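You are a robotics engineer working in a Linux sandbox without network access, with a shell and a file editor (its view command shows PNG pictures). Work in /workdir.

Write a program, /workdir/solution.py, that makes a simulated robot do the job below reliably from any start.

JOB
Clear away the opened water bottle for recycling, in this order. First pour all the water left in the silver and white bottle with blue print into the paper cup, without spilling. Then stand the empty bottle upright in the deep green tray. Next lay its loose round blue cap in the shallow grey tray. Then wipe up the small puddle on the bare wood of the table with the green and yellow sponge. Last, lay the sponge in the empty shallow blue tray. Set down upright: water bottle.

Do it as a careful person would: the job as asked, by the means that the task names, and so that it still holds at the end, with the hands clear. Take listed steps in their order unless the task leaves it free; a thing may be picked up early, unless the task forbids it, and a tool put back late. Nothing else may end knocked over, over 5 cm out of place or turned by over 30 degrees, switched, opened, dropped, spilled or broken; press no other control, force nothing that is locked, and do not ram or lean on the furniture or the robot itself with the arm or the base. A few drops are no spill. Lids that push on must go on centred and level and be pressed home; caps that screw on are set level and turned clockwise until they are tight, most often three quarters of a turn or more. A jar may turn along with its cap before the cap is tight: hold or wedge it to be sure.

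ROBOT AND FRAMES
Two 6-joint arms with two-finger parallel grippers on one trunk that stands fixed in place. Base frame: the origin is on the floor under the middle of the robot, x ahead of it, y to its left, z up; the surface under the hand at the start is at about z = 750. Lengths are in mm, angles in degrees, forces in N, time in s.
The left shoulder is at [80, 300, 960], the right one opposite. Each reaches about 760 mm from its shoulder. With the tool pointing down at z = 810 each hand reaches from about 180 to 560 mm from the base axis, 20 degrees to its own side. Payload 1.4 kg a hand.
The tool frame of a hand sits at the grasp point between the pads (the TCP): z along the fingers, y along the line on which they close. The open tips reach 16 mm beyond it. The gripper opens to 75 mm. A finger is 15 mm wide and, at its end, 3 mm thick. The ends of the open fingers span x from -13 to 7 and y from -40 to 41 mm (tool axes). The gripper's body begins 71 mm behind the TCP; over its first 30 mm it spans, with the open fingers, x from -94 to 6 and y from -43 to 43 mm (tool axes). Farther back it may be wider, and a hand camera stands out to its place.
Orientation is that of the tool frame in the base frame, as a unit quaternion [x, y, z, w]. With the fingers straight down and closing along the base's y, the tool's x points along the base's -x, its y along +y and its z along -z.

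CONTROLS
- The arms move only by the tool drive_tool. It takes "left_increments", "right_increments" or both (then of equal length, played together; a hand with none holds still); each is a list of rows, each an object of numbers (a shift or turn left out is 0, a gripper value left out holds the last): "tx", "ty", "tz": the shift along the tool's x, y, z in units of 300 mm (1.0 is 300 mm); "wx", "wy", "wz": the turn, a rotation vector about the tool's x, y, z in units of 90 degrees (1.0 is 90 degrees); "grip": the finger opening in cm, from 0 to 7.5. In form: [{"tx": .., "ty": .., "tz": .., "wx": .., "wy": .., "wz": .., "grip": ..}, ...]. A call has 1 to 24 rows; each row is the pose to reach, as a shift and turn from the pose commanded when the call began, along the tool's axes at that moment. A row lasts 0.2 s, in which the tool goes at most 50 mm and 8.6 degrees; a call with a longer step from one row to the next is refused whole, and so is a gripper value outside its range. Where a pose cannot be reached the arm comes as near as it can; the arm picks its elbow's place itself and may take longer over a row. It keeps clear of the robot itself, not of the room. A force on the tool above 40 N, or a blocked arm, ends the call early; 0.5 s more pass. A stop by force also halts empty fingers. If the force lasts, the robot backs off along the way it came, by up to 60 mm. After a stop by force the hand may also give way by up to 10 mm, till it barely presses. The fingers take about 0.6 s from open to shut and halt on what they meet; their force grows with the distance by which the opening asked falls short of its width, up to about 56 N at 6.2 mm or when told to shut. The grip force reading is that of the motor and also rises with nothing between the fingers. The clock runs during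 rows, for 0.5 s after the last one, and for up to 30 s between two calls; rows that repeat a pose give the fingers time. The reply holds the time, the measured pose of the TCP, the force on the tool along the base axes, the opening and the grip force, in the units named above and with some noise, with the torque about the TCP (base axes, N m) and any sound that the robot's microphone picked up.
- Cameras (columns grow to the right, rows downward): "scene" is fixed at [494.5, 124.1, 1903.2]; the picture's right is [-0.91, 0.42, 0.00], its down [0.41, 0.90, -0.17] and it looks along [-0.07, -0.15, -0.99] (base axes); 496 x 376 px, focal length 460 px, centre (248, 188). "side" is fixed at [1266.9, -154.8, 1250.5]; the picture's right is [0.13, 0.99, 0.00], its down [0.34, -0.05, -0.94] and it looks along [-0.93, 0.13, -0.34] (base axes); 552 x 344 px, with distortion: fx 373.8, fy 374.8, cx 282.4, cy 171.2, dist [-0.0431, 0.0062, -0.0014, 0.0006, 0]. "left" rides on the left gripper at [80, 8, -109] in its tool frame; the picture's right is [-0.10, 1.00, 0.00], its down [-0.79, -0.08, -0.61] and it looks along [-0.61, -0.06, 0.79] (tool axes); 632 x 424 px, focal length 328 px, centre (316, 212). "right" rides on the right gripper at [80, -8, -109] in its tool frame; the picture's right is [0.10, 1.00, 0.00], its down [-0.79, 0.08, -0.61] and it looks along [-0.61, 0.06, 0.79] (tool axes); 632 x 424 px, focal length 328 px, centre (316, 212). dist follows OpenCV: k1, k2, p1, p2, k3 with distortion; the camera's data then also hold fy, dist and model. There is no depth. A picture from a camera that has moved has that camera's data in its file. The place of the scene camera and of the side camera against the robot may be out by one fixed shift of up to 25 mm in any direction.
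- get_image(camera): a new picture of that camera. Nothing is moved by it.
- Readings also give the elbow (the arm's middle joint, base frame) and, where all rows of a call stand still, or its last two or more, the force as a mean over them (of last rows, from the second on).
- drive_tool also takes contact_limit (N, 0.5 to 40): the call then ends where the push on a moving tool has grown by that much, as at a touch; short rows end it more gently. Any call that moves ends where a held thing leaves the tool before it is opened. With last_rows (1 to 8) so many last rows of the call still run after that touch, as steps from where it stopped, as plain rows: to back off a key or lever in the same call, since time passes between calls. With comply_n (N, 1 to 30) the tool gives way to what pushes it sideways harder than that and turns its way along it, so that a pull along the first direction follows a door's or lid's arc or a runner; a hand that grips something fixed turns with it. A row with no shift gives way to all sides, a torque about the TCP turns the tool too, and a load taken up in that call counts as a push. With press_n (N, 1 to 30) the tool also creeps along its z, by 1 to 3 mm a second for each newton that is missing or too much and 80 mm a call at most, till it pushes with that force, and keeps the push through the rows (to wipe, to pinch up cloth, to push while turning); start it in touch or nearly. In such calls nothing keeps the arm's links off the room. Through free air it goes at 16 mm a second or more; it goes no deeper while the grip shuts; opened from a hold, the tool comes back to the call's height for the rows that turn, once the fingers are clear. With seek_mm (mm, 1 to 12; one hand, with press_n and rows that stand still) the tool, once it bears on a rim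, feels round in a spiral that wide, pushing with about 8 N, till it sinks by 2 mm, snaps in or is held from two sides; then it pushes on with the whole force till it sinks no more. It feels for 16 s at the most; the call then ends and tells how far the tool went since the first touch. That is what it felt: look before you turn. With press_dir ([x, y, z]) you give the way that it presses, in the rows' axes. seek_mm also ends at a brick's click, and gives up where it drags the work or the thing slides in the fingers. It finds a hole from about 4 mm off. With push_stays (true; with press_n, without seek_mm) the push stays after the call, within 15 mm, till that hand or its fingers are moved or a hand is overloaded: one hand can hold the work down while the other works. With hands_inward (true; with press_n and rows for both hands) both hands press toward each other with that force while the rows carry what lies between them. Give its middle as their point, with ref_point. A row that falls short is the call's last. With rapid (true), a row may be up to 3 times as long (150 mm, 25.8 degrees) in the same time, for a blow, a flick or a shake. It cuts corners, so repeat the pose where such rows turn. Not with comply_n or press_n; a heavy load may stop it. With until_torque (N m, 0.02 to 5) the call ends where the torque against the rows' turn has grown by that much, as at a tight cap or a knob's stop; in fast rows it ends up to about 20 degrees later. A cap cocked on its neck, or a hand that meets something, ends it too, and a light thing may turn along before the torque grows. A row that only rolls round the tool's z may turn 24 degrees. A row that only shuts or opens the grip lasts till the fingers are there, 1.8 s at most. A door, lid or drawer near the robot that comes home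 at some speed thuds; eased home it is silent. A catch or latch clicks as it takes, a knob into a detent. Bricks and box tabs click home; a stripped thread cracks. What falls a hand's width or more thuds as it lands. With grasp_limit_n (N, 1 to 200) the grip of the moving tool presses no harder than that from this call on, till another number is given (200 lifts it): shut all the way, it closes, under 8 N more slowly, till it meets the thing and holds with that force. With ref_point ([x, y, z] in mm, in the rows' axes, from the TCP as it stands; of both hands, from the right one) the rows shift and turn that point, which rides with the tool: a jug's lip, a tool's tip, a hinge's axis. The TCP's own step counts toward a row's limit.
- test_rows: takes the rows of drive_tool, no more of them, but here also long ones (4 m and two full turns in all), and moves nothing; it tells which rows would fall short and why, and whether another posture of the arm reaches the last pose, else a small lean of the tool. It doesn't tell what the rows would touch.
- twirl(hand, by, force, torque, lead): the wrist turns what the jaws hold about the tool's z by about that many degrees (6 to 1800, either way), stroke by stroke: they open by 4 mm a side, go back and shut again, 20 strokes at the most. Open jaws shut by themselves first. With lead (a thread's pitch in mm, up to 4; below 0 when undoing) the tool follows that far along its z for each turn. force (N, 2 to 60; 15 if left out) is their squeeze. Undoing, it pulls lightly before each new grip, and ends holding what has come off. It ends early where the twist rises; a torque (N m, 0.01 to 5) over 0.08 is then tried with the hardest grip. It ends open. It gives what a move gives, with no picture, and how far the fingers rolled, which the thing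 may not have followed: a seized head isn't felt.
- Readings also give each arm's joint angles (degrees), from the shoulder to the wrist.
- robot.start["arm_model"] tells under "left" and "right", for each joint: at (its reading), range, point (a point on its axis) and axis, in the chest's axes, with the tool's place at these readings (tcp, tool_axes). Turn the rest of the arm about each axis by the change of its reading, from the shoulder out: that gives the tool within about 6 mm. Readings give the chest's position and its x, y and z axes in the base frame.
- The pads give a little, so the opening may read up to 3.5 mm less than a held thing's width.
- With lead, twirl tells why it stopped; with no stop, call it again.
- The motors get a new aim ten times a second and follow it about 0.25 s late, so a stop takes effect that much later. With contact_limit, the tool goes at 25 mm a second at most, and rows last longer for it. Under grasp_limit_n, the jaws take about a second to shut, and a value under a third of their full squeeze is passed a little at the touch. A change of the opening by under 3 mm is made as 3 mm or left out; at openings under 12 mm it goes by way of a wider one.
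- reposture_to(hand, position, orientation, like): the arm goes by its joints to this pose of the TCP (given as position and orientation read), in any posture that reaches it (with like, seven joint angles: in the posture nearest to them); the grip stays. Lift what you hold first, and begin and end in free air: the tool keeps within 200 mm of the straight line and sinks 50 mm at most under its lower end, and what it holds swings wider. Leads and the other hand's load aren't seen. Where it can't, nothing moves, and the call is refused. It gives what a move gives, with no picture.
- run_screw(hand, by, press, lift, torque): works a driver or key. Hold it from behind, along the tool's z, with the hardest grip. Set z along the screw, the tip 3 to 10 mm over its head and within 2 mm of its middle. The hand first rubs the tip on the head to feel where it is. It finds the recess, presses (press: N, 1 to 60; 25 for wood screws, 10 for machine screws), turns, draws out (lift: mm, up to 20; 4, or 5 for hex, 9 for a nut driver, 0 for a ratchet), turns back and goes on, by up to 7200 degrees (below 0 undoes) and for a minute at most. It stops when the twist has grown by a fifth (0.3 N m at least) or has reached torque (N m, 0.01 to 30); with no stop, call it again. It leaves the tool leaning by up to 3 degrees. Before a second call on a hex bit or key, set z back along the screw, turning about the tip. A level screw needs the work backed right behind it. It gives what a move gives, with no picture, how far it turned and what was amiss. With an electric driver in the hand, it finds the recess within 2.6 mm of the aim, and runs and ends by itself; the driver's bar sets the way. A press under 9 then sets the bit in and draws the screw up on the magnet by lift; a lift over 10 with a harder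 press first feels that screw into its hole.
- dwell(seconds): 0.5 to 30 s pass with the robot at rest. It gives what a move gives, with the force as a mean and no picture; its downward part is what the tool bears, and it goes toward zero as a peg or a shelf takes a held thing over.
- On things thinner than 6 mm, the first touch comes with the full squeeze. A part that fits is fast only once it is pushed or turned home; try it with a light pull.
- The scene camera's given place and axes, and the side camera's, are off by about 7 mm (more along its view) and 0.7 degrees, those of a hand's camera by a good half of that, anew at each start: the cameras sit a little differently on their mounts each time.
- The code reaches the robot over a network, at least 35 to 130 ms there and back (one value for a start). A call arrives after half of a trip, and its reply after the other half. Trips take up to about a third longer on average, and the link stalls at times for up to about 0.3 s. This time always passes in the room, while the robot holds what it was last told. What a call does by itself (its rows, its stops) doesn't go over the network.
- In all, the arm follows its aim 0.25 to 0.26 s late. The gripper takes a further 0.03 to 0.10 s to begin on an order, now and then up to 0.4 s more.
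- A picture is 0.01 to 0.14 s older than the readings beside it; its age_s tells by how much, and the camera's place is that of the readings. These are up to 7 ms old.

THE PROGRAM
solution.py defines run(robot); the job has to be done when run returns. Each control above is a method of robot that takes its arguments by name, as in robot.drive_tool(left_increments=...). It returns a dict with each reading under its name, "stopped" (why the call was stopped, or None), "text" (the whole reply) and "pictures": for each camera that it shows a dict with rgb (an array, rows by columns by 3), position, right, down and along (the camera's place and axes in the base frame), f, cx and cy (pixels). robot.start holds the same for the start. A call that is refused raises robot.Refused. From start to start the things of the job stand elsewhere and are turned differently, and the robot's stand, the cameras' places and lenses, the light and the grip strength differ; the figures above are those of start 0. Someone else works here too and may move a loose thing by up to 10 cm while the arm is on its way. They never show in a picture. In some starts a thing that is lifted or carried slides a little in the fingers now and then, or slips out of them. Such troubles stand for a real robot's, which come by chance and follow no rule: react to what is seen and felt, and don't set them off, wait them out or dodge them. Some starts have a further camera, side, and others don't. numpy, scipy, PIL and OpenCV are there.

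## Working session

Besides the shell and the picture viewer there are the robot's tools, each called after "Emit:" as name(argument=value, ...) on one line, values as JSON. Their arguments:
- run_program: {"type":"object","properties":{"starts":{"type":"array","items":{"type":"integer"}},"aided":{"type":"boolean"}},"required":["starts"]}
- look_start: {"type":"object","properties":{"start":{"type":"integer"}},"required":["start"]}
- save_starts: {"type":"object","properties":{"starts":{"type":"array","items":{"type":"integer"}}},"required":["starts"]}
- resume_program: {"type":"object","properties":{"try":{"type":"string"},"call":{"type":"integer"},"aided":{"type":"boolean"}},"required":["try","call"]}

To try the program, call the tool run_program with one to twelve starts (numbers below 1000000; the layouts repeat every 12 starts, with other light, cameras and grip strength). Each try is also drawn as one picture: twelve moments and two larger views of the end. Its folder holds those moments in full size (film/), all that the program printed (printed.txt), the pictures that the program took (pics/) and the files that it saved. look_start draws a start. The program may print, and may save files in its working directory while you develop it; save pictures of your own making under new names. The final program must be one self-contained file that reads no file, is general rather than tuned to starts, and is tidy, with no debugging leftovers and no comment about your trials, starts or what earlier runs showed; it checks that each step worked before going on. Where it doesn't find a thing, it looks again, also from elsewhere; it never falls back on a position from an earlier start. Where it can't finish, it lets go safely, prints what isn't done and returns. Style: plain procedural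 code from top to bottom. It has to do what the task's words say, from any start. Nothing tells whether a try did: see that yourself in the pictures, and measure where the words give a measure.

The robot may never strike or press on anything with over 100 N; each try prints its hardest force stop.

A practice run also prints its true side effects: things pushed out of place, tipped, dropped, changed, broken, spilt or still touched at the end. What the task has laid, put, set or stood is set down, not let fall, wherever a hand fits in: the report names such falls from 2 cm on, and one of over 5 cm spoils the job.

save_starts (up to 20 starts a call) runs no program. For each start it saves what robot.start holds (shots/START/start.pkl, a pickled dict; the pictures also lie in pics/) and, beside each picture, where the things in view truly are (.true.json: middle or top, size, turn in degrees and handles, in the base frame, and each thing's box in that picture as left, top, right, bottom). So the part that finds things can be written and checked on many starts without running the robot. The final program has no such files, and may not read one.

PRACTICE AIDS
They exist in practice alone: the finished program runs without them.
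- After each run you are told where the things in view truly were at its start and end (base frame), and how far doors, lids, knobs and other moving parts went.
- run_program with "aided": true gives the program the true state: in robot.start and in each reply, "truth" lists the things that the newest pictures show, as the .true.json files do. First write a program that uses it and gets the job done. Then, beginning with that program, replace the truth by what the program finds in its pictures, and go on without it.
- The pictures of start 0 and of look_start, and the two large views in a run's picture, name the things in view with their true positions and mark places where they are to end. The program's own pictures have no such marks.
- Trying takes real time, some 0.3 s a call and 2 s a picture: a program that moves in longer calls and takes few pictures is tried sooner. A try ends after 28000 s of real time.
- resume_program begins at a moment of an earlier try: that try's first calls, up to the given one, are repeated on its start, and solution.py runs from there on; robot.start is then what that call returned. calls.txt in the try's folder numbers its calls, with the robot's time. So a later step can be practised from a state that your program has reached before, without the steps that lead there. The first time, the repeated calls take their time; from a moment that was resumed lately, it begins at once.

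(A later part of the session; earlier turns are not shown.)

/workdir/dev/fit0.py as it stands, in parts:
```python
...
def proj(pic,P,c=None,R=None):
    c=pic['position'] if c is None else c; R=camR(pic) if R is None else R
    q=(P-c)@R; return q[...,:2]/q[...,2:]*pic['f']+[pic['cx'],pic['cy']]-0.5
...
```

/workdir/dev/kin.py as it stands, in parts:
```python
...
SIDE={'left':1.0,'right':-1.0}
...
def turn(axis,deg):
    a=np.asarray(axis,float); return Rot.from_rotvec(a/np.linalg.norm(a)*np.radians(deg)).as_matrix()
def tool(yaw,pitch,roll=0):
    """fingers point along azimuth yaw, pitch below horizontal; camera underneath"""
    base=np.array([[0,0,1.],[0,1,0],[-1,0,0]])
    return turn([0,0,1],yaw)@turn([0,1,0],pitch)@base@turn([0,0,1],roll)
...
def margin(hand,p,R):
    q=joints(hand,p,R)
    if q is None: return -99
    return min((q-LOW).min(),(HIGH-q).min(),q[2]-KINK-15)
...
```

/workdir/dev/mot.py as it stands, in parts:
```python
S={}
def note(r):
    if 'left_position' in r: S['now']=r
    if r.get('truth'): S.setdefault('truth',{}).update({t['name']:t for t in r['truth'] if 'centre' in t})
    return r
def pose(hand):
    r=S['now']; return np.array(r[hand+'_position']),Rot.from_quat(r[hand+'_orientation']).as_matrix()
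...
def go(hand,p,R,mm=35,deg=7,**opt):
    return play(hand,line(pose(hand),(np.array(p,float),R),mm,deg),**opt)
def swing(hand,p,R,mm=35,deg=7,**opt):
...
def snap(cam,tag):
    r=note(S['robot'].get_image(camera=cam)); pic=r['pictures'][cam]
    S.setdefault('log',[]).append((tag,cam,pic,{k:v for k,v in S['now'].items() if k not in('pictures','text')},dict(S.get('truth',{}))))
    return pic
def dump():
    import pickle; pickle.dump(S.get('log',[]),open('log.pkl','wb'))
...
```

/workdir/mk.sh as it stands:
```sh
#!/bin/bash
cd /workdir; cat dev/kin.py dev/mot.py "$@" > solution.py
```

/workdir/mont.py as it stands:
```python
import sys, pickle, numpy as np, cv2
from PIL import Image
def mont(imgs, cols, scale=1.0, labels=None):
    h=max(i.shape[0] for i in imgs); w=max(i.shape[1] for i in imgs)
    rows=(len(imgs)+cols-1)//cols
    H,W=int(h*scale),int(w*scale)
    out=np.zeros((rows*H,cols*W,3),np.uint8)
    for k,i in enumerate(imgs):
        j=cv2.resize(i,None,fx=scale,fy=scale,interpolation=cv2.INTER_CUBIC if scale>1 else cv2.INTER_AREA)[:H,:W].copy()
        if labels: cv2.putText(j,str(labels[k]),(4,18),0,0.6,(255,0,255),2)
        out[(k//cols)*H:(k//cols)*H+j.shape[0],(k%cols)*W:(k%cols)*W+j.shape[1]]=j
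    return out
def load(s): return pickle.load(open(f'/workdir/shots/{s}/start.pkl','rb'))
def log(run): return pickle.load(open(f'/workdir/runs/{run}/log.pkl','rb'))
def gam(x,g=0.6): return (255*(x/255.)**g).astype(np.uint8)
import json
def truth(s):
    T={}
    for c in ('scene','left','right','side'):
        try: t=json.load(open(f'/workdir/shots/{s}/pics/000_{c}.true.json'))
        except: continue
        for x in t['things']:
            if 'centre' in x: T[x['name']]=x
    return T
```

```bash
cd /workdir; cut -c1-215 runs/004_start0/printed.txt | sed -e "s/'size': \[[^]]*\], //g; s/'name': //g; s/ left t / /; s/ right t / /; s/, /,/g" | head -90
```

```text
l1 10.1 pos [ 471.6  172.9 1013.7] err [-1.9 -4.4  3.7] [-0.4 -0.9 -0.6] F [3.7,-1.7,2.7] T [-0.03,0.07,-0.07] w 75.0 0.1 q [17.1,33.8,0.0,52.1,78.1,89.9,0.1]
l3 12.0 pos [499.  168.1 907.5] err [ 1.5 -2.1 -2.5] [0.5 0.8 0.1] F [6.0,-3.4,-0.5] T [0.01,0.12,0.11] w 75.0 0.0 q [16.9,12.2,0.0,123.6,-10.0,90.6,0.1]
l4 13.2 pos [517.  165.8 855.1] err [0.3 1.3 5.1] [-0.2 -0.6  0.2] F [0.9,-1.0,3.9] T [0.08,0.15,0.06] w 75.0 0.0 q [16.3,28.1,0.0,138.3,-59.0,90.0,0.0]
l4b 14.0 pos [516.3 165.3 849.3] err [-0.4  0.8 -0.7] [ 0.  -0.2  0.1] F [-0.7,-0.1,0.7] T [-0.03,-0.03,0.0] w 75.0 0.0 q [16.5,29.2,0.0,138.3,-59.6,90.1,0.0]
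l5 16.1 pos [577.2 146.9 849.5] err [-1.8  0.9 -0.5] [-0.1 -0.4  0.2] F [-3.6,0.3,1.9] T [-0.03,-0.06,0.02] w 75.0 0.2 q [16.5,37.1,0.0,121.7,-51.2,90.1,0.0]
l5b 16.9 pos [579.9 145.5 848.7] err [ 0.9 -0.5 -1.3] [-0.  -0.  -0.1] F [-4.3,1.2,1.5] T [-0.03,-0.09,0.04] w 75.0 0.0 q [16.5,37.4,0.0,120.7,-50.0,89.9,0.0]
grip 18.2 pos [580.5 145.3 849.4] err None None F [0.2,-0.4,1.5] T [-0.07,0.02,-0.01] w 61.4 55.7 q [16.5,37.3,0.0,120.5,-49.8,89.9,-0.1]
None []
lift 20.1 pos [571.5 147.7 885.3] err [ -7.5   1.7 -24.7] [ 1.   3.6 -0.2] F [-0.7,0.3,-3.7] T [-0.03,-0.05,0.02] w 61.4 56.1 q [16.5,28.6,0.0,119.4,-36.2,89.9,-0.1]
{'water can','centre': [569.0,146.0,875.0],'yaw': -147.0,'tilt': 4,'foot_top_z': [782.0,967.0]}
watch 23.7 pos [ 369.3 -154.7  932.6] err [ 4.3 -0.7  2.6] [-0.5  0.2 -0.5] F [4.5,-0.5,1.6] T [-0.02,0.02,-0.04] w 75.0 0.0 q [18.1,-4.6,0.0,125.2,25.9,67.9,-29.7]
p0 27.3 pos [504.9 145.8 913.5] err [-0.1 -1.9  1.5] [-0.3  0.1  0.6] F [-1.1,-1.5,-4.0] T [0.04,0.01,0.12] w 61.4 55.9 q [4.2,21.8,0.0,121.9,-23.4,37.3,-24.7]
tau50 31.4 pos [502.9 146.7 906.4] err [-1.2  2.3  1.6] [-0.5 -0.2 -0. ] F [-2.1,1.1,-3.4] T [-0.13,-0.06,-0.02] w 61.4 56.1 q [20.5,15.6,0.0,115.9,4.2,81.2,-59.1]
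    {'water can','centre': [507.0,157.0,898.0],'yaw': 167.0,'tilt': 52,'foot_top_z': [816.0,981.0]} {'paper cup','centre': [475.0,46.0,806.0],'size': [90.0,88
tau70 34.2 pos [503.2 136.8 904.9] err [ 1.1 -0.9  5.2] [-0.4 -0.6 -0.3] F [-4.5,3.2,-2.6] T [-0.2,0.04,-0.02] w 61.4 56.1 q [29.1,19.1,0.0,113.8,5.2,101.7,-66.6]
    {'water can','centre': [508.0,151.0,901.0],'yaw': 166.0,'tilt': 72,'foot_top_z': [840.0,963.0]} {'paper cup','centre': [475.0,46.0,806.0],'size': [90.0,88
tau80 36.5 pos [503.6 138.5 906.6] err [ 1.2 -0.1  1.7] [ 0.2 -0.4 -0.3] F [1.3,-0.7,-1.8] T [-0.14,0.11,0.04] w 61.4 56.2 q [32.1,21.3,0.0,112.7,5.7,111.3,-71.1]
    {'water can','centre': [509.0,154.0,906.0],'yaw': 165.0,'tilt': 82,'foot_top_z': [859.0,952.0]} {'paper cup','centre': [475.0,46.0,806.0],'size': [90.0,88
tau90 38.7 pos [502.5 138.3 910.7] err [0.6 1.2 0.7] [-0.3 -0.1  0.1] F [-1.5,2.3,0.9] T [-0.08,0.13,-0.02] w 61.2 55.8 q [34.9,23.6,0.0,111.5,6.0,120.2,-74.9]
    {'water can','centre': [507.0,155.0,913.0],'yaw': 164.0,'tilt': 92,'foot_top_z': [875.0,950.0]} {'paper cup','centre': [475.0,46.0,806.0],'size': [90.0,88
tau100 40.9 pos [502.9 130.  922.5] err [ 2.7 -1.1  2.4] [-0.1 -0.6  0.1] F [-2.9,3.4,-1.0] T [-0.12,0.03,-0.05] w 61.0 54.4 q [38.2,26.5,0.0,108.9,6.3,130.1,-79.0]
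    {'water can','centre': [507.0,148.0,927.0],'yaw': 163.0,'tilt': 102,'foot_top_z': [875.0,980.0]} {'paper cup','centre': [475.0,46.0,806.0],'size': [90.0,8
tau115 43.2 pos [497.3 119.4 938.1] err [1.  1.3 2.8] [ 0.2 -0.5 -0.1] F [-2.8,2.2,0.3] T [-0.03,0.05,0.0] w 60.8 52.9 q [42.2,30.2,0.0,107.2,4.8,143.4,-87.0]
    {'water can','centre': [500.0,137.0,948.0],'yaw': 162.0,'tilt': 117,'foot_top_z': [876.0,1020.0]} {'paper cup','centre': [475.0,46.0,806.0],'size': [90.0,
tau135 46.0 pos [491.   91.7 958.1] err [ 1.8 -2.5  3.2] [-0.5 -0.7 -0.1] F [-0.3,0.6,1.9] T [-0.01,0.08,-0.07] w 60.8 53.4 q [46.7,36.6,0.0,104.9,-5.1,159.8,-103.5]
    {'water can','centre': [491.0,109.0,974.0],'yaw': 160.0,'tilt': 136,'foot_top_z': [884.0,1064.0]} {'paper cup','centre': [475.0,46.0,806.0],'size': [90.0,
tau135 47.7 pos [490.5  93.  956.1] err [ 1.3 -1.2  1.2] [ 0.1 -0.2  0. ] F [0.9,1.0,2.0] T [0.01,0.01,-0.03] w 60.8 53.6 q [46.7,36.8,0.0,104.9,-4.3,159.9,-103.3]
    {'water can','centre': [491.0,109.0,972.0],'yaw': 160.0,'tilt': 137,'foot_top_z': [882.0,1062.0]} {'paper cup','centre': [475.0,46.0,806.0],'size': [90.0,
over 58.5 pos [527.9 291.4 910.5] err [ -3.1  -0.6 -11.5] [-0.4  1.4 -0.9] F [0.3,-0.3,-1.8] T [0.03,-0.06,-0.03] w 60.8 53.9 q [0.6,14.0,0.0,136.8,-41.5,88.7,0.0]
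low 60.2 pos [535.1 293.7 874.9] err [4.1 1.7 7.9] [-0.2 -0.6  0.4] F [2.9,1.2,1.0] T [0.05,0.1,-0.07] w 60.8 54.0 q [0.8,23.4,0.0,138.3,-54.3,90.2,0.3]
touch 63.5 pos [537.4 292.8 849.7] err [ 6.4  0.8 12.7] [-0.2 -2.9  0.4] F [0.3,0.6,3.4] T [-0.06,0.15,-0.03] w 60.8 53.3 q [0.9,31.1,0.0,139.2,-65.3,90.2,0.2]
{'water can','centre': [537.0,294.0,843.0],'yaw': -131.0,'tilt': 3,'foot_top_z': [751.0,936.0]}
grip 64.7 pos [536.8 292.3 847. ] err None None F [0.1,0.4,3.2] T [0.05,-0.07,-0.01] w 74.9 0.1 q [1.0,31.4,0.0,139.2,-65.2,90.2,0.2]
None []
away 66.9 pos [462.5 293.1 844.6] err [ -4.3  -0.4 -12.4] [ 0.1  2.9 -0.1] F [2.7,0.6,-2.1] T [-0.03,0.07,-0.03] w 74.9 0.2 q [1.1,22.1,0.0,155.8,-69.6,90.3,0.2]
away2 68.4 pos [442.3 293.5 965.1] err [-4.5 -0.3 -1.9] [ 0.2 -0.6  0.3] F [-2.5,0.8,-3.5] T [0.02,-0.18,-0.07] w 74.9 0.0 q [1.1,-8.2,0.0,127.8,9.8,90.4,0.2]
c0 73.1 pos [409.  -99.9 883. ] err [-1.   0.1  5. ] [ 0.9 -1.   0.5] F [-6.8,-4.0,-1.4] T [0.06,-0.01,0.03] w 75.0 0.0 q [28.8,40.3,0.0,72.0,66.4,89.7,8.3]
c1 74.9 pos [411.2 -98.7 812.5] err [1.2 1.3 4.5] [ 0.3 -0.4  0.2] F [0.1,0.7,2.3] T [0.01,0.06,0.06] w 75.0 0.1 q [28.9,46.2,0.0,78.4,54.9,90.0,8.7]
c1b 75.8 pos [408.7 -99.7 805.8] err [-1.3  0.3 -2.2] [-0.3  0.4  0. ] F [-7.0,-4.5,1.6] T [0.04,-0.05,-0.04] w 75.0 0.0 q [28.9,47.1,0.0,78.5,54.9,90.0,8.8]
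STOP right stopped in row 16 (right hand): the force on the tool changed by as much as was asked; the commanded pose now lies on the row's line,as far along as the tool got
c2 79.7 pos [411.1 -98.7 768.8] err [ 1.1  1.3 20.8] [-0.2  0.2 -0.1] F [-0.9,-0.9,-0.8] T [-0.02,0.03,0.02] w 75.0 0.0 q [28.8,51.2,0.0,80.1,49.0,90.0,8.9]
c3 80.6 pos [411.  -99.1 769.1] err [-0.1 -0.4 -2.7] [-0.2  0.2 -0.1] F [0.2,-0.9,-1.1] T [0.06,-0.05,0.02] w 75.0 0.0 q [28.8,51.2,0.0,80.1,49.1,90.0,8.9]
grip 84.1 pos [410.3 -99.1 768.6] err None None F [5.0,2.4,0.2] T [-0.01,0.03,0.01] w 38.6 16.1 q [28.9,50.9,0.0,80.6,48.6,90.0,9.0]
None []
c4 85.7 pos [ 409.6 -100.   831.9] err [-1.5 -1.3 -6.9] [-0.5  0.6 -0.1] F [0.4,0.1,-2.3] T [0.06,-0.03,0.02] w 38.6 16.5 q [28.8,45.5,0.0,75.2,60.1,90.0,8.9]
c5 87.5 pos [ 544.3 -233.4  836.9] err [-54.7  72.6  10.9] [ 0.3 -2.5  6.8] F [-3.8,-1.0,0.2] T [0.0,-0.29,-0.02] w 38.6 16.0 q [7.7,75.0,0.0,17.2,85.3,89.8,0.9]
c6 88.6 pos [ 541.2 -238.8  827.7] err [-57.8  67.2  46.7] [ 0.2 -1.   6.5] F [0.6,0.5,-2.2] T [-0.02,0.0,0.01] w 38.6 16.1 q [7.1,78.1,0.0,13.3,87.6,89.8,0.6]
c7 91.7 pos [ 545.1 -251.6  816.5] err [-53.9  54.4  70.5] [ 0.2 -1.   5.3] F [0.6,0.1,0.3] T [-0.01,0.05,0.0] w 38.6 16.1 q [5.6,79.3,0.0,13.4,86.2,89.8,0.3]
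grip 93.0 pos [ 545.4 -251.3  816.5] err None None F [-0.2,-0.6,-0.2] T [-0.02,0.03,-0.05] w 54.5 0.1 q [5.6,79.2,0.0,13.6,86.1,89.6,0.2]
None []
c8 93.7 pos [ 543.4 -251.4  817.3] err [ -2.   -0.1 -69.2] [ 0.3 -0.7  5. ] F [1.1,-0.4,-1.7] T [-0.03,-0.06,0.01] w 54.5 0.1 q [5.6,79.2,0.0,13.5,86.6,89.7,0.5]
grip 95.0 pos [ 543.4 -252.1  817.3] err None None F [0.2,0.3,-1.8] T [-0.01,-0.04,0.03] w 74.5 0.0 q [5.5,79.1,0.0,13.6,86.6,89.6,0.5]
None []
s0 96.7 pos [ 395.6 -241.4  889.4] err [ 0.6 -1.4  3.4] [-0.  -0.1 -0.2] F [5.4,-0.2,0.1] T [0.02,0.06,0.03] w 74.5 0.2 q [7.3,26.5,0.0,92.5,60.9,90.0,20.5]
s1 98.3 pos [ 398.6 -237.5  822.3] err [3.6 2.5 6.3] [ 0.1 -1.2 -0.2] F [-0.7,-1.3,1.9] T [0.02,0.06,0.03] w 74.5 0.0 q [7.8,31.7,0.0,100.7,46.4,90.0,20.9]
s1b 99.1 pos [ 393.3 -239.6  815.6] err [-1.7  0.4 -0.4] [ 0.   0.1 -0.4] F [0.7,0.0,0.8] T [-0.02,0.03,-0.03] w 74.5 0.1 q [7.6,32.5,0.0,101.5,46.1,89.9,20.9]
s2 100.8 pos [ 394.7 -240.2  780.5] err [-0.3 -0.2  0.5] [ 0.   0.2 -0. ] F [2.1,1.5,1.1] T [0.04,0.06,-0.05] w 74.5 0.0 q [7.5,37.1,0.0,103.2,39.9,90.0,20.5]
s2b 101.6 pos [ 395.  -240.4  778.4] err [ 0.  -0.4 -1.6] [ 0.1 -0.1  0.3] F [1.6,0.4,1.8] T [0.0,0.03,-0.01] w 74.5 0.1 q [7.5,37.1,0.0,103.8,39.0,89.9,20.1]
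grip 107.1 pos [ 393.2 -241.9  779.1] err None None F [3.0,1.6,1.7] T [-0.05,-0.09,-0.02] w 29.4 12.3 q [7.4,36.9,0.0,103.9,39.4,90.1,20.0]
None []
s4 109.0 pos [ 393.9 -240.3  842.1] err [-1.1 -0.3 -7.9] [-0.1  0.9 -0.2] F [-3.4,-0.8,-1.3] T [-0.02,-0.07,-0.05] w 24.1 15.2 q [7.5,30.7,0.0,97.7,52.6,90.1,20.6]
{'sponge','centre': [390.0,-241.0,826.0],'corners': [[434.0,-219.0,817.0],[357.0,-199.0,816.0],[343.0,-263.0,815.0],[420.0,-281.0,817.0]],'top_z': 847.0}
w0 110.5 pos [ 503.7 -165.7  848.2] err [ 3.7 -0.7  8.2] [ 0.2 -1.3 -0.3] F [-12.6,-3.8,-1.2] T [0.01,-0.07,-0.04] w 23.4 16.7 q [15.4,59.7,0.0,44.8,74.1,90.1,15.8]
w1 112.4 pos [ 500.7 -163.2  799.5] err [0.7 1.8 4.5] [ 0.1 -0.6  0. ] F [3.3,0.3,0.9] T [0.0,0.07,0.01] w 23.4 16.2 q [15.8,62.0,0.0,51.7,65.8,90.1,15.8]
STOP right stopped in row 5 (right hand): the force on the tool changed by as much as was asked; the commanded pose now lies on the row's line,as far along as the tool got
w2 114.1 pos [ 498.  -164.5  789.3] err [-2.   0.5 29.3] [-0.1  0.2  0.1] F [-5.3,-2.1,-1.0] T [0.02,0.01,0.01] w 23.4 15.6 q [15.7,62.8,0.0,52.8,64.7,90.0,15.6]
w30 115.5 pos [ 535.4 -157.3  797.4] err [-42.6   7.2   8.1] [ 0.6 -2.1  0.5] F [-5.9,-1.1,4.5] T [-0.01,-0.09,0.0] w 23.4 16.5 q [15.4,78.7,0.0,18.8,80.3,90.0,15.0]
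{'sponge','centre': [517.0,-161.0,769.0],'corners': [[556.0,-193.0,761.0],[554.0,-129.0,762.0],[476.0,-128.0,759.0],[477.0,-193.0,757.0]],'top_z': 790.0}
w31 117.0 pos [ 504.3 -165.5  773. ] err [  6.3  -1.  -16.3] [ 0.2 -0.5  0.2] F [12.0,4.7,3.2] T [0.0,0.0,-0.01] w 23.6 16.9 q [15.4,64.8,0.0,52.4,62.3,89.9,15.2]
{'sponge','centre': [515.0,-161.0,768.0],'corners': [[554.0,-193.0,760.0],[553.0,-129.0,762.0],[474.0,-129.0,756.0],[474.0,-192.0,779.0]],'top_z': 786.0}
w32 118.5 pos [ 535.3 -159.4  792.6] err [-42.7   5.1   3.3] [ 1.1 -1.7  0. ] F [-6.7,0.2,8.5] T [-0.08,-0.07,-0.03] w 23.6 17.4 q [14.9,78.6,0.0,20.2,79.3,89.4,15.0]
{'sponge','centre': [516.0,-162.0,767.0],'corners': [[555.0,-194.0,757.0],[553.0,-130.0,760.0],[474.0,-130.0,757.0],[475.0,-193.0,779.0]],'top_z': 785.0}
w33 120.1 pos [ 508.5 -165.3  775.4] err [ 10.5  -0.8 -13.9] [ 0.8 -1.3 -0.1] F [10.2,4.0,3.9] T [-0.01,-0.07,0.06] w 23.6 18.0 q [15.1,64.7,0.0,51.9,62.0,89.6,15.2]
{'sponge','centre': [514.0,-163.0,767.0],'corners': [[554.0,-194.0,757.0],[551.0,-131.0,762.0],[473.0,-130.0,756.0],[473.0,-194.0,778.0]],'top_z': 785.0}
w4 122.2 pos [ 501.7 -169.6  839.1] err [ -6.8  -4.3 -16.3] [-1.8  3.4 -0.1] F [-12.8,-4.6,-1.1] T [0.13,-0.28,0.03] w 23.4 16.7 q [15.3,69.6,0.0,28.7,85.4,90.8,15.5]
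b0 124.1 pos [ 417.8 -358.6  863.5] err [-8.2 -2.6  1.5] [-0.8  3.2  0. ] F [9.6,-1.0,-0.2] T [-0.02,0.05,-0.03] w 23.4 16.4 q [-8.1,36.6,0.0,83.4,63.1,91.3,-5.1]
b1 126.0 pos [ 429.  -356.6  814. ] err [ 3.  -0.6  7. ] [-0.6 -1.4  0.1] F [0.7,0.7,-0.2] T [-0.03,0.0,0.0] w 23.4 16.2 q [-8.0,38.6,0.0,91.4,48.7,90.4,-5.1]
b1b 126.8 pos [ 424.2 -356.3  804.4] err [-1.8 -0.3 -2.6] [ 0.   0.2 -0.1] F [-0.6,0.8,0.2] T [-0.04,0.03,-0.02] w 23.4 15.9 q [-8.2,40.1,0.0,91.4,48.7,90.0,-5.1]
STOP right stopped in row 11 (right hand): the force on the tool changed by as much as was asked; the commanded pose now lies on the row's line,as far along as the tool got
b2 129.6 pos [ 426.  -355.3  788.1] err [ 0.   0.7 26.1] [0.4 0.3 0. ] F [-0.5,0.5,1.5] T [-0.02,0.0,-0.01] w 23.4 16.4 q [-8.1,42.4,0.0,91.6,46.5,89.7,-5.1]
grip 131.1 pos [ 425.9 -354.5  787.1] err None None F [1.7,-0.6,-0.3] T [0.03,0.03,0.03] w 75.0 0.1 q [-8.1,42.4,0.0,91.8,46.2,89.5,-5.1]
None []
b3 133.3 pos [ 422.  -354.2  870.6] err [-3.9  0.3 -6.5] [0.6 1.1 0. ] F [-2.3,0.3,-1.8] T [0.02,-0.08,-0.03] w 75.0 0.0 q [-8.1,35.1,0.0,84.0,62.2,89.6,-5.1]
{'sponge','centre': [422.0,-355.0,771.0],'corners': [[469.0,-328.0,762.0],[380.0,-320.0,762.0],[374.0,-382.0,780.0],[464.0,-390.0,780.0]],'top_z': 790.0}
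```

```bash
cd /workdir && python3 -c "
from mont import *
L=log('004_start0')
v=[l for l in L if l[0].startswith('tau') and l[1]=='right']
w=[l for l in L if l[0] in('l5b','held','tau90','low') and l[1]=='left']
Image.fromarray(mont([l[2]['rgb'][::-1,::-1] for l in v+w],4,0.72,[l[0] for l in v+w])).save('pics/t.png')
"
```

```text
(no output)
```

View /workdir/pics/t.png

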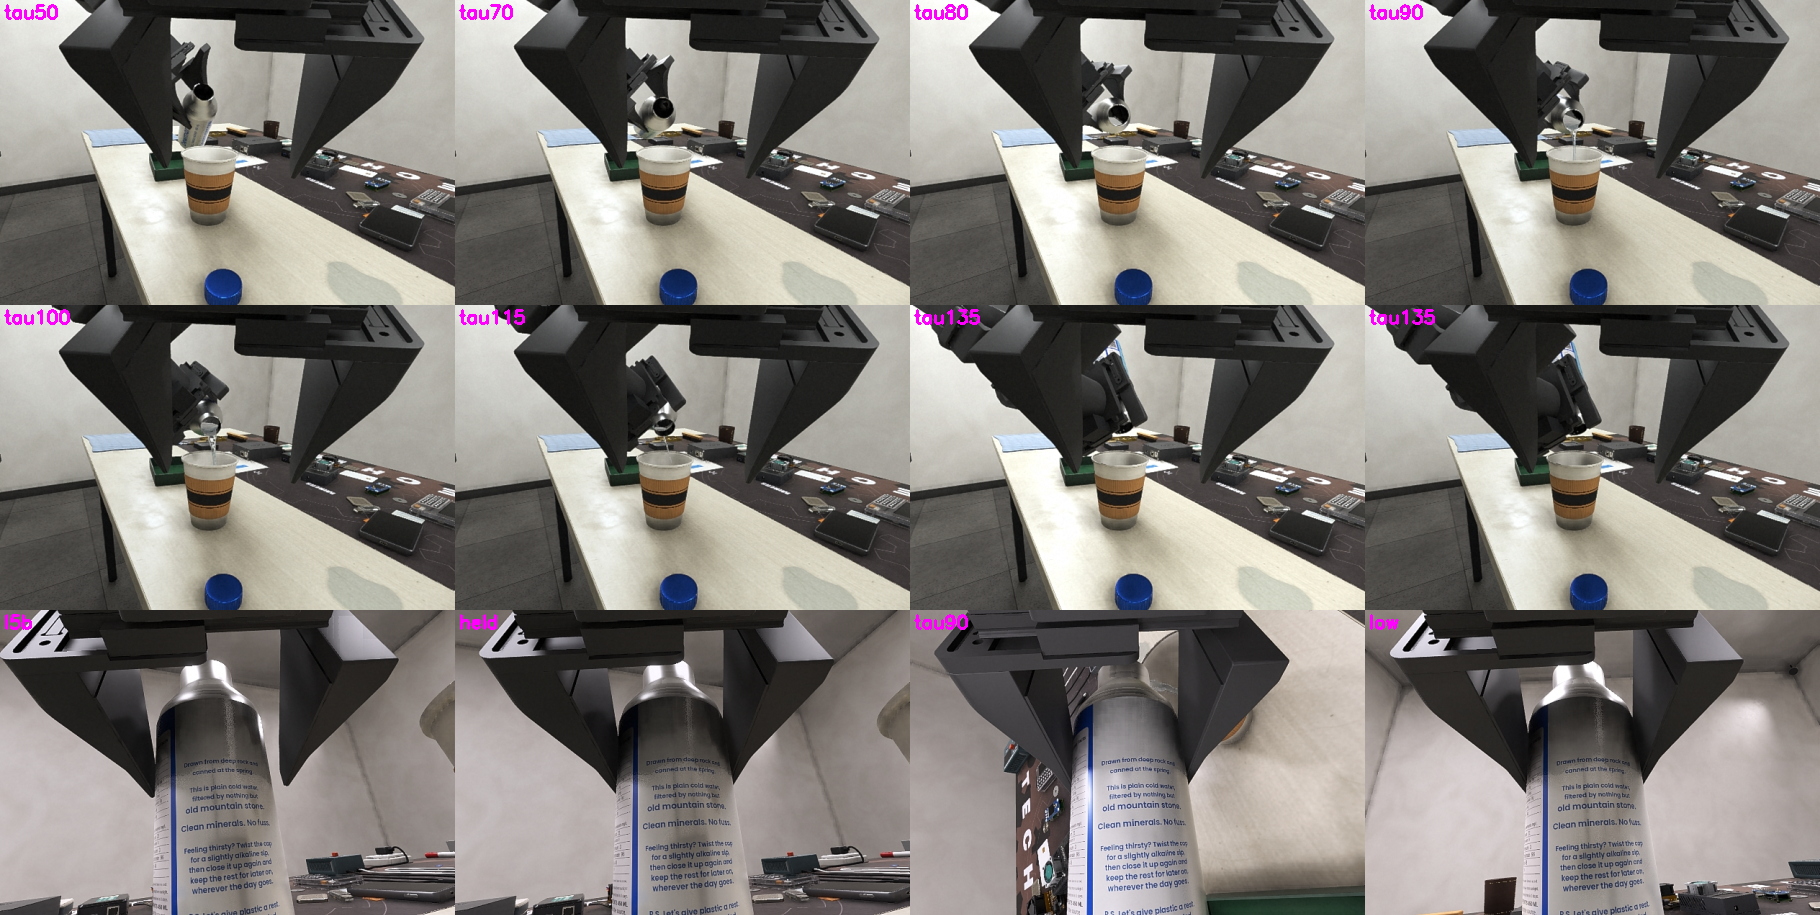

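```bash
cd /workdir && python3 -c "
from mont import *
L=log('004_start0')
v=[l for l in L if l[0] in('c2','c4','s2b','s3','s4','w2','w30','w31','w33','w4','b1b','b3') and l[1]=='right']
Image.fromarray(mont([l[2]['rgb'][::-1,::-1] for l in v],4,0.72,[l[0] for l in v])).save('pics/t.png')
for l in L:
    if l[0] in ('s3','s4','w0','w1','w2','w30','w31','w32','w33','w4','b0','b1b','b2','b3') and l[1]=='right': print(l[0],l[3]['right_position'],l[4]['sponge']['centre'],l[4]['sponge']['top_z'])
"
```

```text
s3 [393.2, -241.9, 779.1] [390.0, -242.0, 767.0] 784.0
s4 [393.9, -240.3, 842.1] [390.0, -241.0, 826.0] 847.0
w0 [503.7, -165.7, 848.2] [501.0, -168.0, 831.0] 853.0
w1 [500.7, -163.2, 799.5] [497.0, -166.0, 782.0] 804.0
w2 [498.0, -164.5, 789.3] [495.0, -166.0, 772.0] 794.0
w30 [535.4, -157.3, 797.4] [517.0, -161.0, 769.0] 790.0
w31 [504.3, -165.5, 773.0] [515.0, -161.0, 768.0] 786.0
w32 [535.3, -159.4, 792.6] [516.0, -162.0, 767.0] 785.0
w33 [508.5, -165.3, 775.4] [514.0, -163.0, 767.0] 785.0
w4 [501.7, -169.6, 839.1] [499.0, -172.0, 822.0] 844.0
b0 [417.8, -358.6, 863.5] [413.0, -358.0, 847.0] 870.0
b1b [424.2, -356.3, 804.4] [420.0, -354.0, 788.0] 811.0
b2 [426.0, -355.3, 788.1] [422.0, -354.0, 773.0] 794.0
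b3 [422.0, -354.2, 870.6] [422.0, -355.0, 771.0] 790.0
```

View /workdir/pics/t.png

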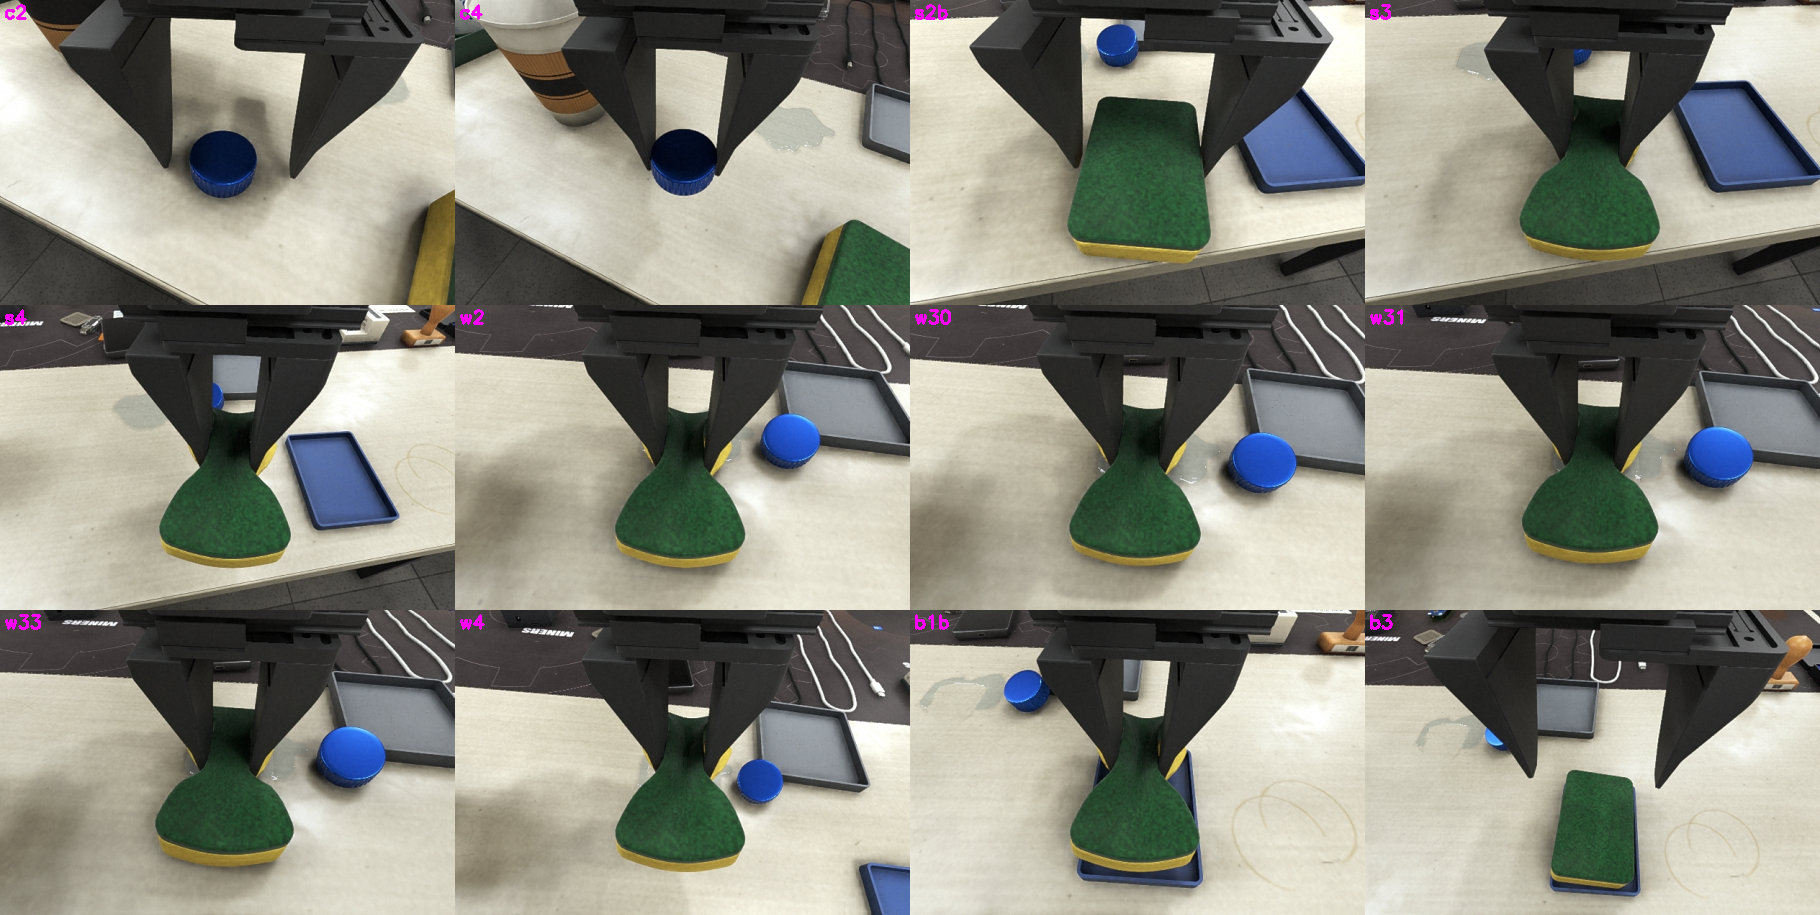

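```bash
cd /workdir && python3 -c "
from mont import *
from scipy.spatial.transform import Rotation as Rot
np.set_printoptions(precision=1,suppress=True,linewidth=200)
L=log('004_start0')
for l in L:
    if l[0] in ('w1','w2','w30','w31','w32','w33','w4','b0') and l[1]=='right':
        R=Rot.from_quat(l[3]['right_orientation']).as_matrix(); p=np.array(l[3]['right_position'])
        print(l[0],p,l[2]['position'],R.T@(l[2]['position']-p),l[2]['along']*57,l[2]['age_s'],l[3]['right_joint angles'],l[3]['right_elbow'])
v=[l for l in L if l[0] in('w2','w30','w31','w32') and l[1]=='right']
Image.fromarray(mont([l[2]['rgb'][::-1,::-1] for l in v],2,1,[l[0] for l in v])).save('pics/t.png')
"; grep -n "" runs/004_start0/calls.txt | sed -n 108,120p
```

```text
w1 [ 500.7 -163.2  799.5] [ 421.3 -171.3  908.1] [  78.3   -7.9 -109.4] [ 35.1   3.5 -44.8] 0.028 [15.8, 62.0, 0.0, 51.7, 65.8, 90.1, 15.8] [303.9, -231.0, 1084.0]
w2 [ 498.  -164.5  789.3] [ 420.2 -172.4  899.2] [  78.3   -8.  -109.6] [ 34.5   3.5 -45.2] 0.03 [15.7, 62.8, 0.0, 52.8, 64.7, 90.0, 15.6] [305.0, -230.9, 1081.1]
w30 [ 535.4 -157.3  797.4] [ 452.5 -166.9  903. ] [  79.1   -7.9 -108.6] [ 36.   4. -44.] 0.045 [15.4, 78.7, 0.0, 18.8, 80.3, 90.0, 15.0] [328.9, -225.9, 1012.0]
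w31 [ 504.3 -165.5  773. ] [ 425.8 -173.8  881.6] [  77.7   -7.6 -109.3] [ 35.4   3.8 -44.5] 0.016 [15.4, 64.8, 0.0, 52.4, 62.3, 89.9, 15.2] [310.0, -230.8, 1072.0]
w32 [ 535.3 -159.4  792.6] [ 454.1 -169.2  899.9] [  77.9   -7.6 -109.9] [ 36.1   4.3 -43.9] 0.031 [14.9, 78.6, 0.0, 20.2, 79.3, 89.4, 15.0] [329.1, -228.0, 1011.9]
w33 [ 508.5 -165.3  775.4] [ 428.8 -174.5  883.2] [  77.3   -7.8 -109.6] [ 36.    4.1 -44. ] 0.036 [15.1, 64.7, 0.0, 51.9, 62.0, 89.6, 15.2] [309.9, -232.1, 1073.1]
w4 [ 501.7 -169.6  839.1] [ 430.2 -173.5  953.6] [  78.2   -7.6 -109.8] [ 32.1   2.  -47. ] 0.018 [15.3, 69.6, 0.0, 28.7, 85.4, 90.8, 15.5] [318.0, -229.1, 1051.9]
b0 [ 417.8 -358.6  863.5] [ 345.3 -360.7  977.7] [  78.5   -7.8 -109.9] [ 32.2   0.9 -47.1] 0.036 [-8.1, 36.6, 0.0, 83.4, 63.1, 91.3, -5.1] [236.3, -325.0, 1172.1]
108:108 112.5 s get_image
109:109 114.1 s drive_tool
110:110 114.2 s get_image
111:111 115.5 s drive_tool
112:112 115.6 s get_image
113:113 117.0 s drive_tool
114:114 117.1 s get_image
115:115 118.5 s drive_tool
116:116 118.6 s get_image
117:117 120.1 s drive_tool
118:118 120.2 s get_image
119:119 122.2 s drive_tool
120:120 122.2 s get_image
```

View /workdir/pics/t.png

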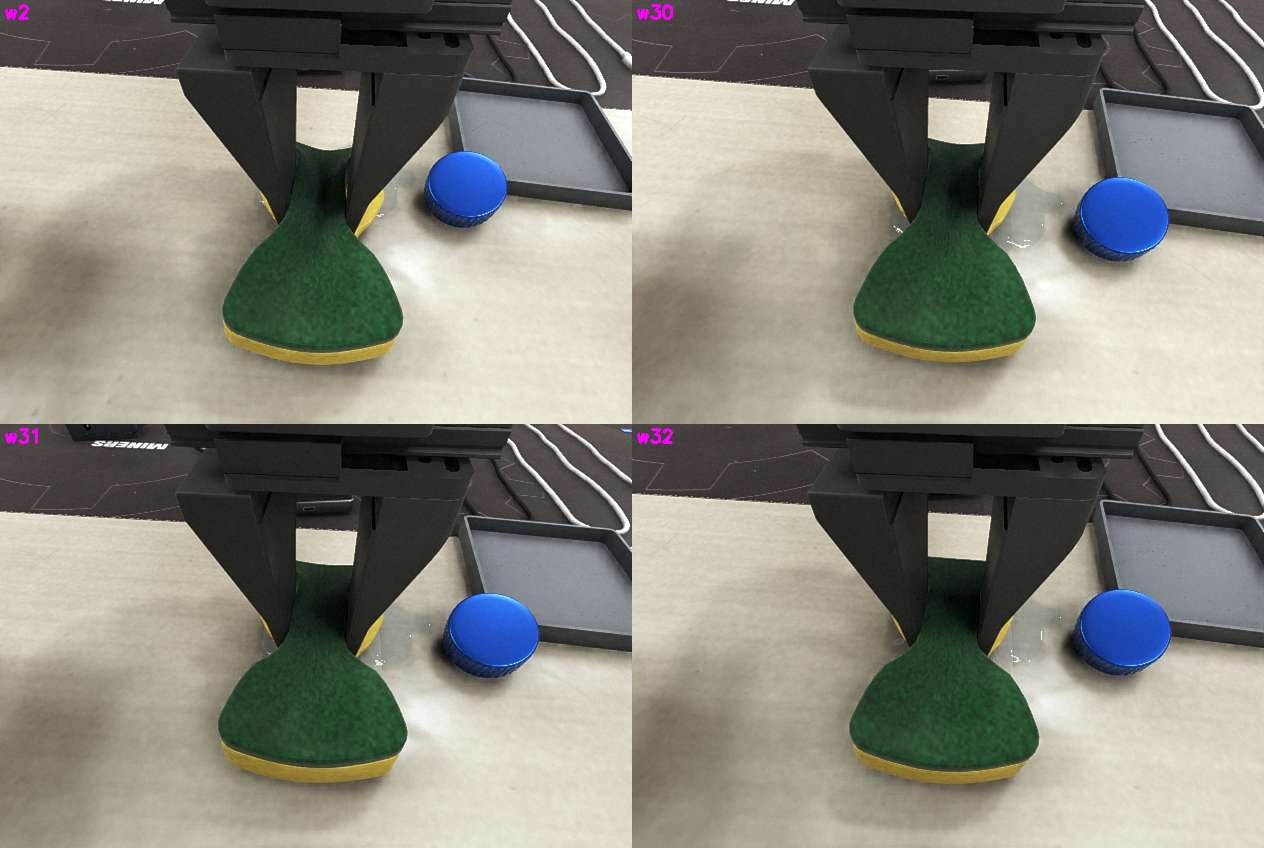

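```bash
cd /workdir && cat > dev/tips.py <<'EOF'
import sys; sys.path[:0]=['/workdir','/workdir/dev']
from mont import *; from fit0 import *
ims=[]
for s,h in ((0,'right'),(2,'right'),(6,'right'),(3,'left'),(1,'left'),(0,'left')):
    d=load(s); pic=d['pictures'][h]; p=np.array(d[h+'_position']); R=Rot.from_quat(d[h+'_orientation']).as_matrix()
    im=cv2.resize(gam(pic['rgb'][130:290,160:480]),None,fx=3,fy=3,interpolation=cv2.INTER_CUBIC)
    for sg in (1,-1):
        P=np.array([[x,sg*y,z] for x,y,z in [(7,37.5,16),(7,40.5,16),(-8,40.5,16),(-8,37.5,16),(7,37.5,0),(7,43,0),(-18,37.5,0),(7,37.5,-30),(7,50,-30),(-40,37.5,-30)]])
        for u in proj(pic,P@R.T+p): cv2.circle(im,tuple(((u+.5-[160,130])*3).astype(int)),2,(255,0,0),-1)
    ims.append(im)
Image.fromarray(mont(ims,2,0.8)).save('pics/t.png')
EOF
python3 dev/tips.py
```

```text
(no output)
```

View /workdir/pics/t.png

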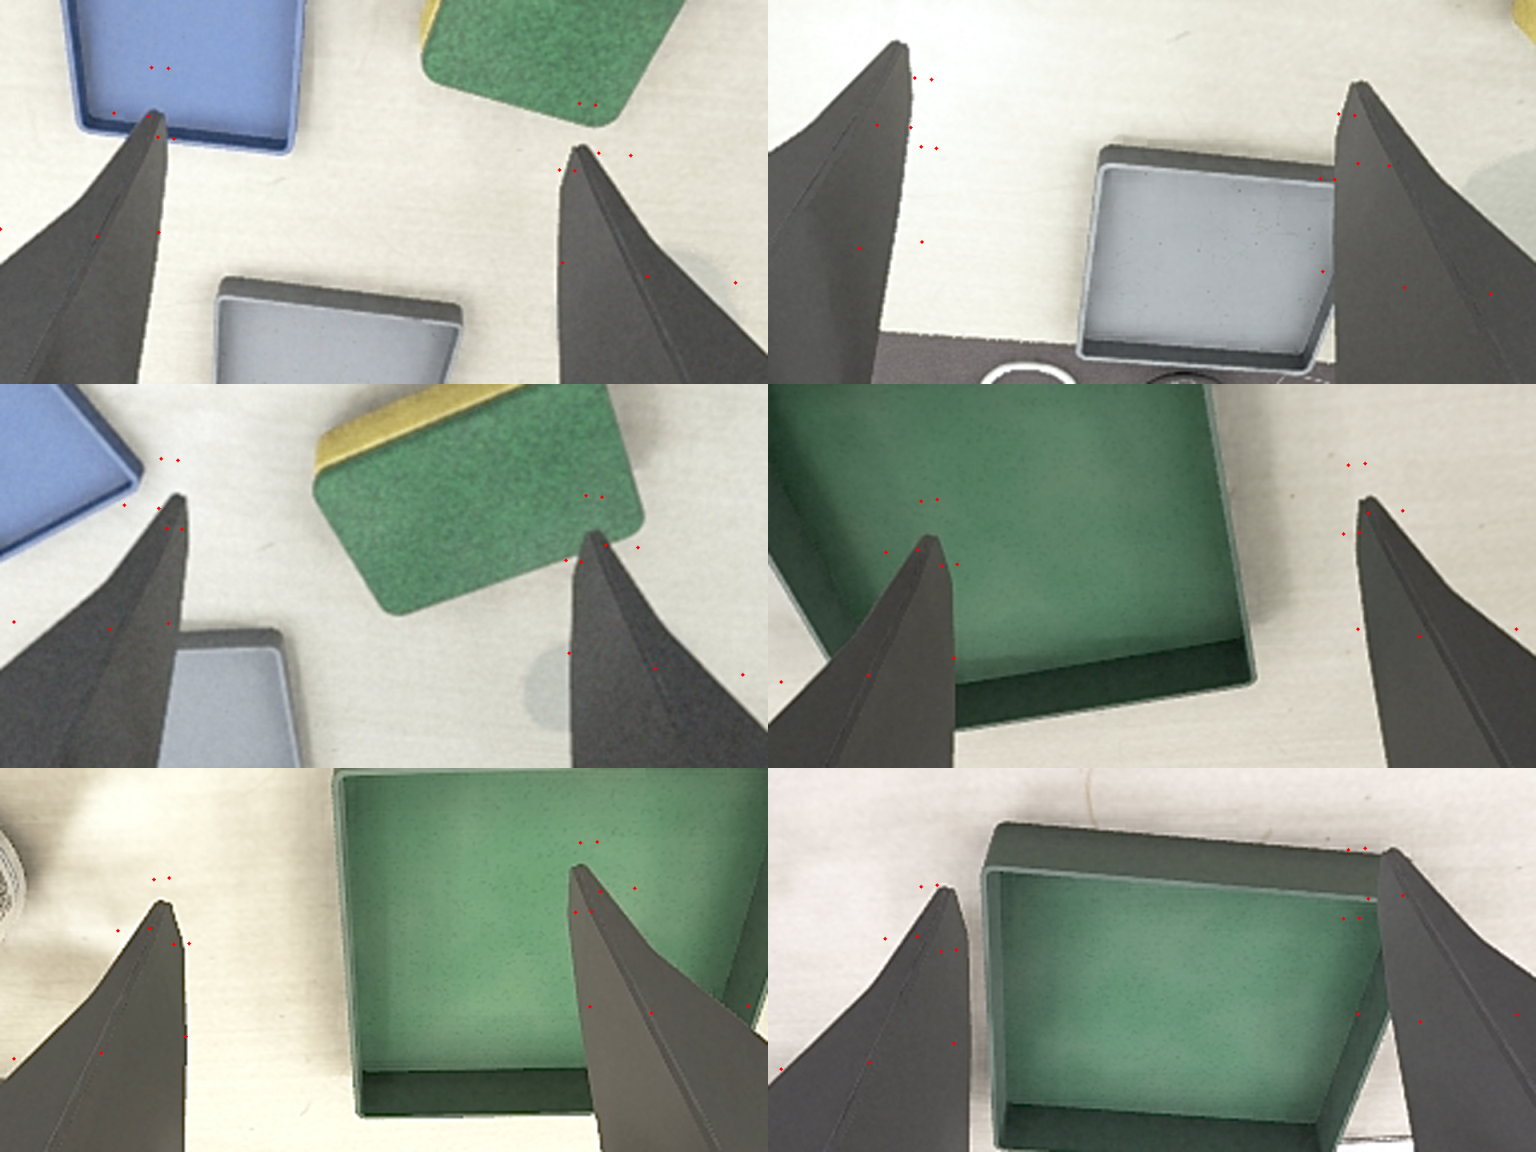

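```bash
cd /workdir && cat > dev/e3.py <<'EOF'
def run(robot):
    S['robot']=robot; note(robot.start)
    try: main()
    finally: dump()
def at(hand,p,R,tag,how=None):
    (how or swing)(hand,p,R,mm=45,deg=8); snap(hand,tag)
def azim(hand,p): return np.degrees(np.arctan2(p[1]-300*SIDE[hand],p[0]-60))
def main():
    up=np.array([0,0,1.])
    for h in SIDE:
        snap(h,'start'); p,R=pose(h); go(h,p+[0,0,105],R)
    for h,s in SIDE.items():
        at(h,[170,490*s,1020],tool(60*s,75),'park')
    snap('scene','parked')
    T=S['truth']; P=lambda n: np.array(T[n]['centre'])*[1,1,0]+750*up
    c=P('paper cup'); a=azim('right',c)
    at('right',np.array([60,-300,1020])+turn(up,a)[:,0]*240,tool(a,72),'watch')
    snap('scene','watch')
    at('left',[290,300,1020],tool(0,85),'wide')
    b=P('water can'); a=azim('left',b); u=turn(up,a)[:,0]
    at('left',b-u*110+up*255,tool(a,72),'l1')
    at('left',b-u*80+up*195,tool(a,45),'l2')
    if margin('left',b-u*60+up*135,tool(a,20))>2:
        at('left',b-u*60+up*135,tool(a,20),'l3',go)
    at('left',b-u*110+up*255,tool(a,72),'l1b')
    swing('left',[170,490,1020],tool(60,75),mm=45,deg=8)
    at('right',[290,-300,1020],tool(0,85),'wide')
    k=P('water can cap'); a=azim('right',k); u=turn(up,a)[:,0]
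    at('right',k-u*70+up*150,tool(a,75),'c0')
    at('right',k-u*30+up*65,tool(a-15,62),'c1')
    at('right',k-u*70+up*150,tool(a,75),'c2')
    k=P('grey plate tray'); a=azim('right',k); u=turn(up,a)[:,0]
    at('right',k-u*70+up*140,tool(a,70),'g0')
    at('right',k-u*25+up*70,tool(a,62),'g1')
    for n,tag in (('sponge','s'),('blue card tray','b')):
        t=T[n]; k=P(n); a=azim('right',k)
        if n=='sponge':
            cs=np.array(t['corners'])[:,:2]; e=max([cs[1]-cs[0],cs[2]-cs[1]],key=np.linalg.norm); y=np.degrees(np.arctan2(e[1],e[0]))
        else: y=t['yaw']+90
        y=(y-a+90)%180-90+a; u=turn(up,y)[:,0]
        for j,(back,h,pi) in enumerate(((60,160,70),(35,85,64),(60,160,70))):
            if margin('right',k-u*back+up*h,tool(y,pi))>0: at('right',k-u*back+up*h,tool(y,pi),f'{tag}{j}')
    at('right',[290,-300,1020],tool(0,85),'wide2')
EOF
./mk.sh dev/e3.py
```

```text
(no output)
```

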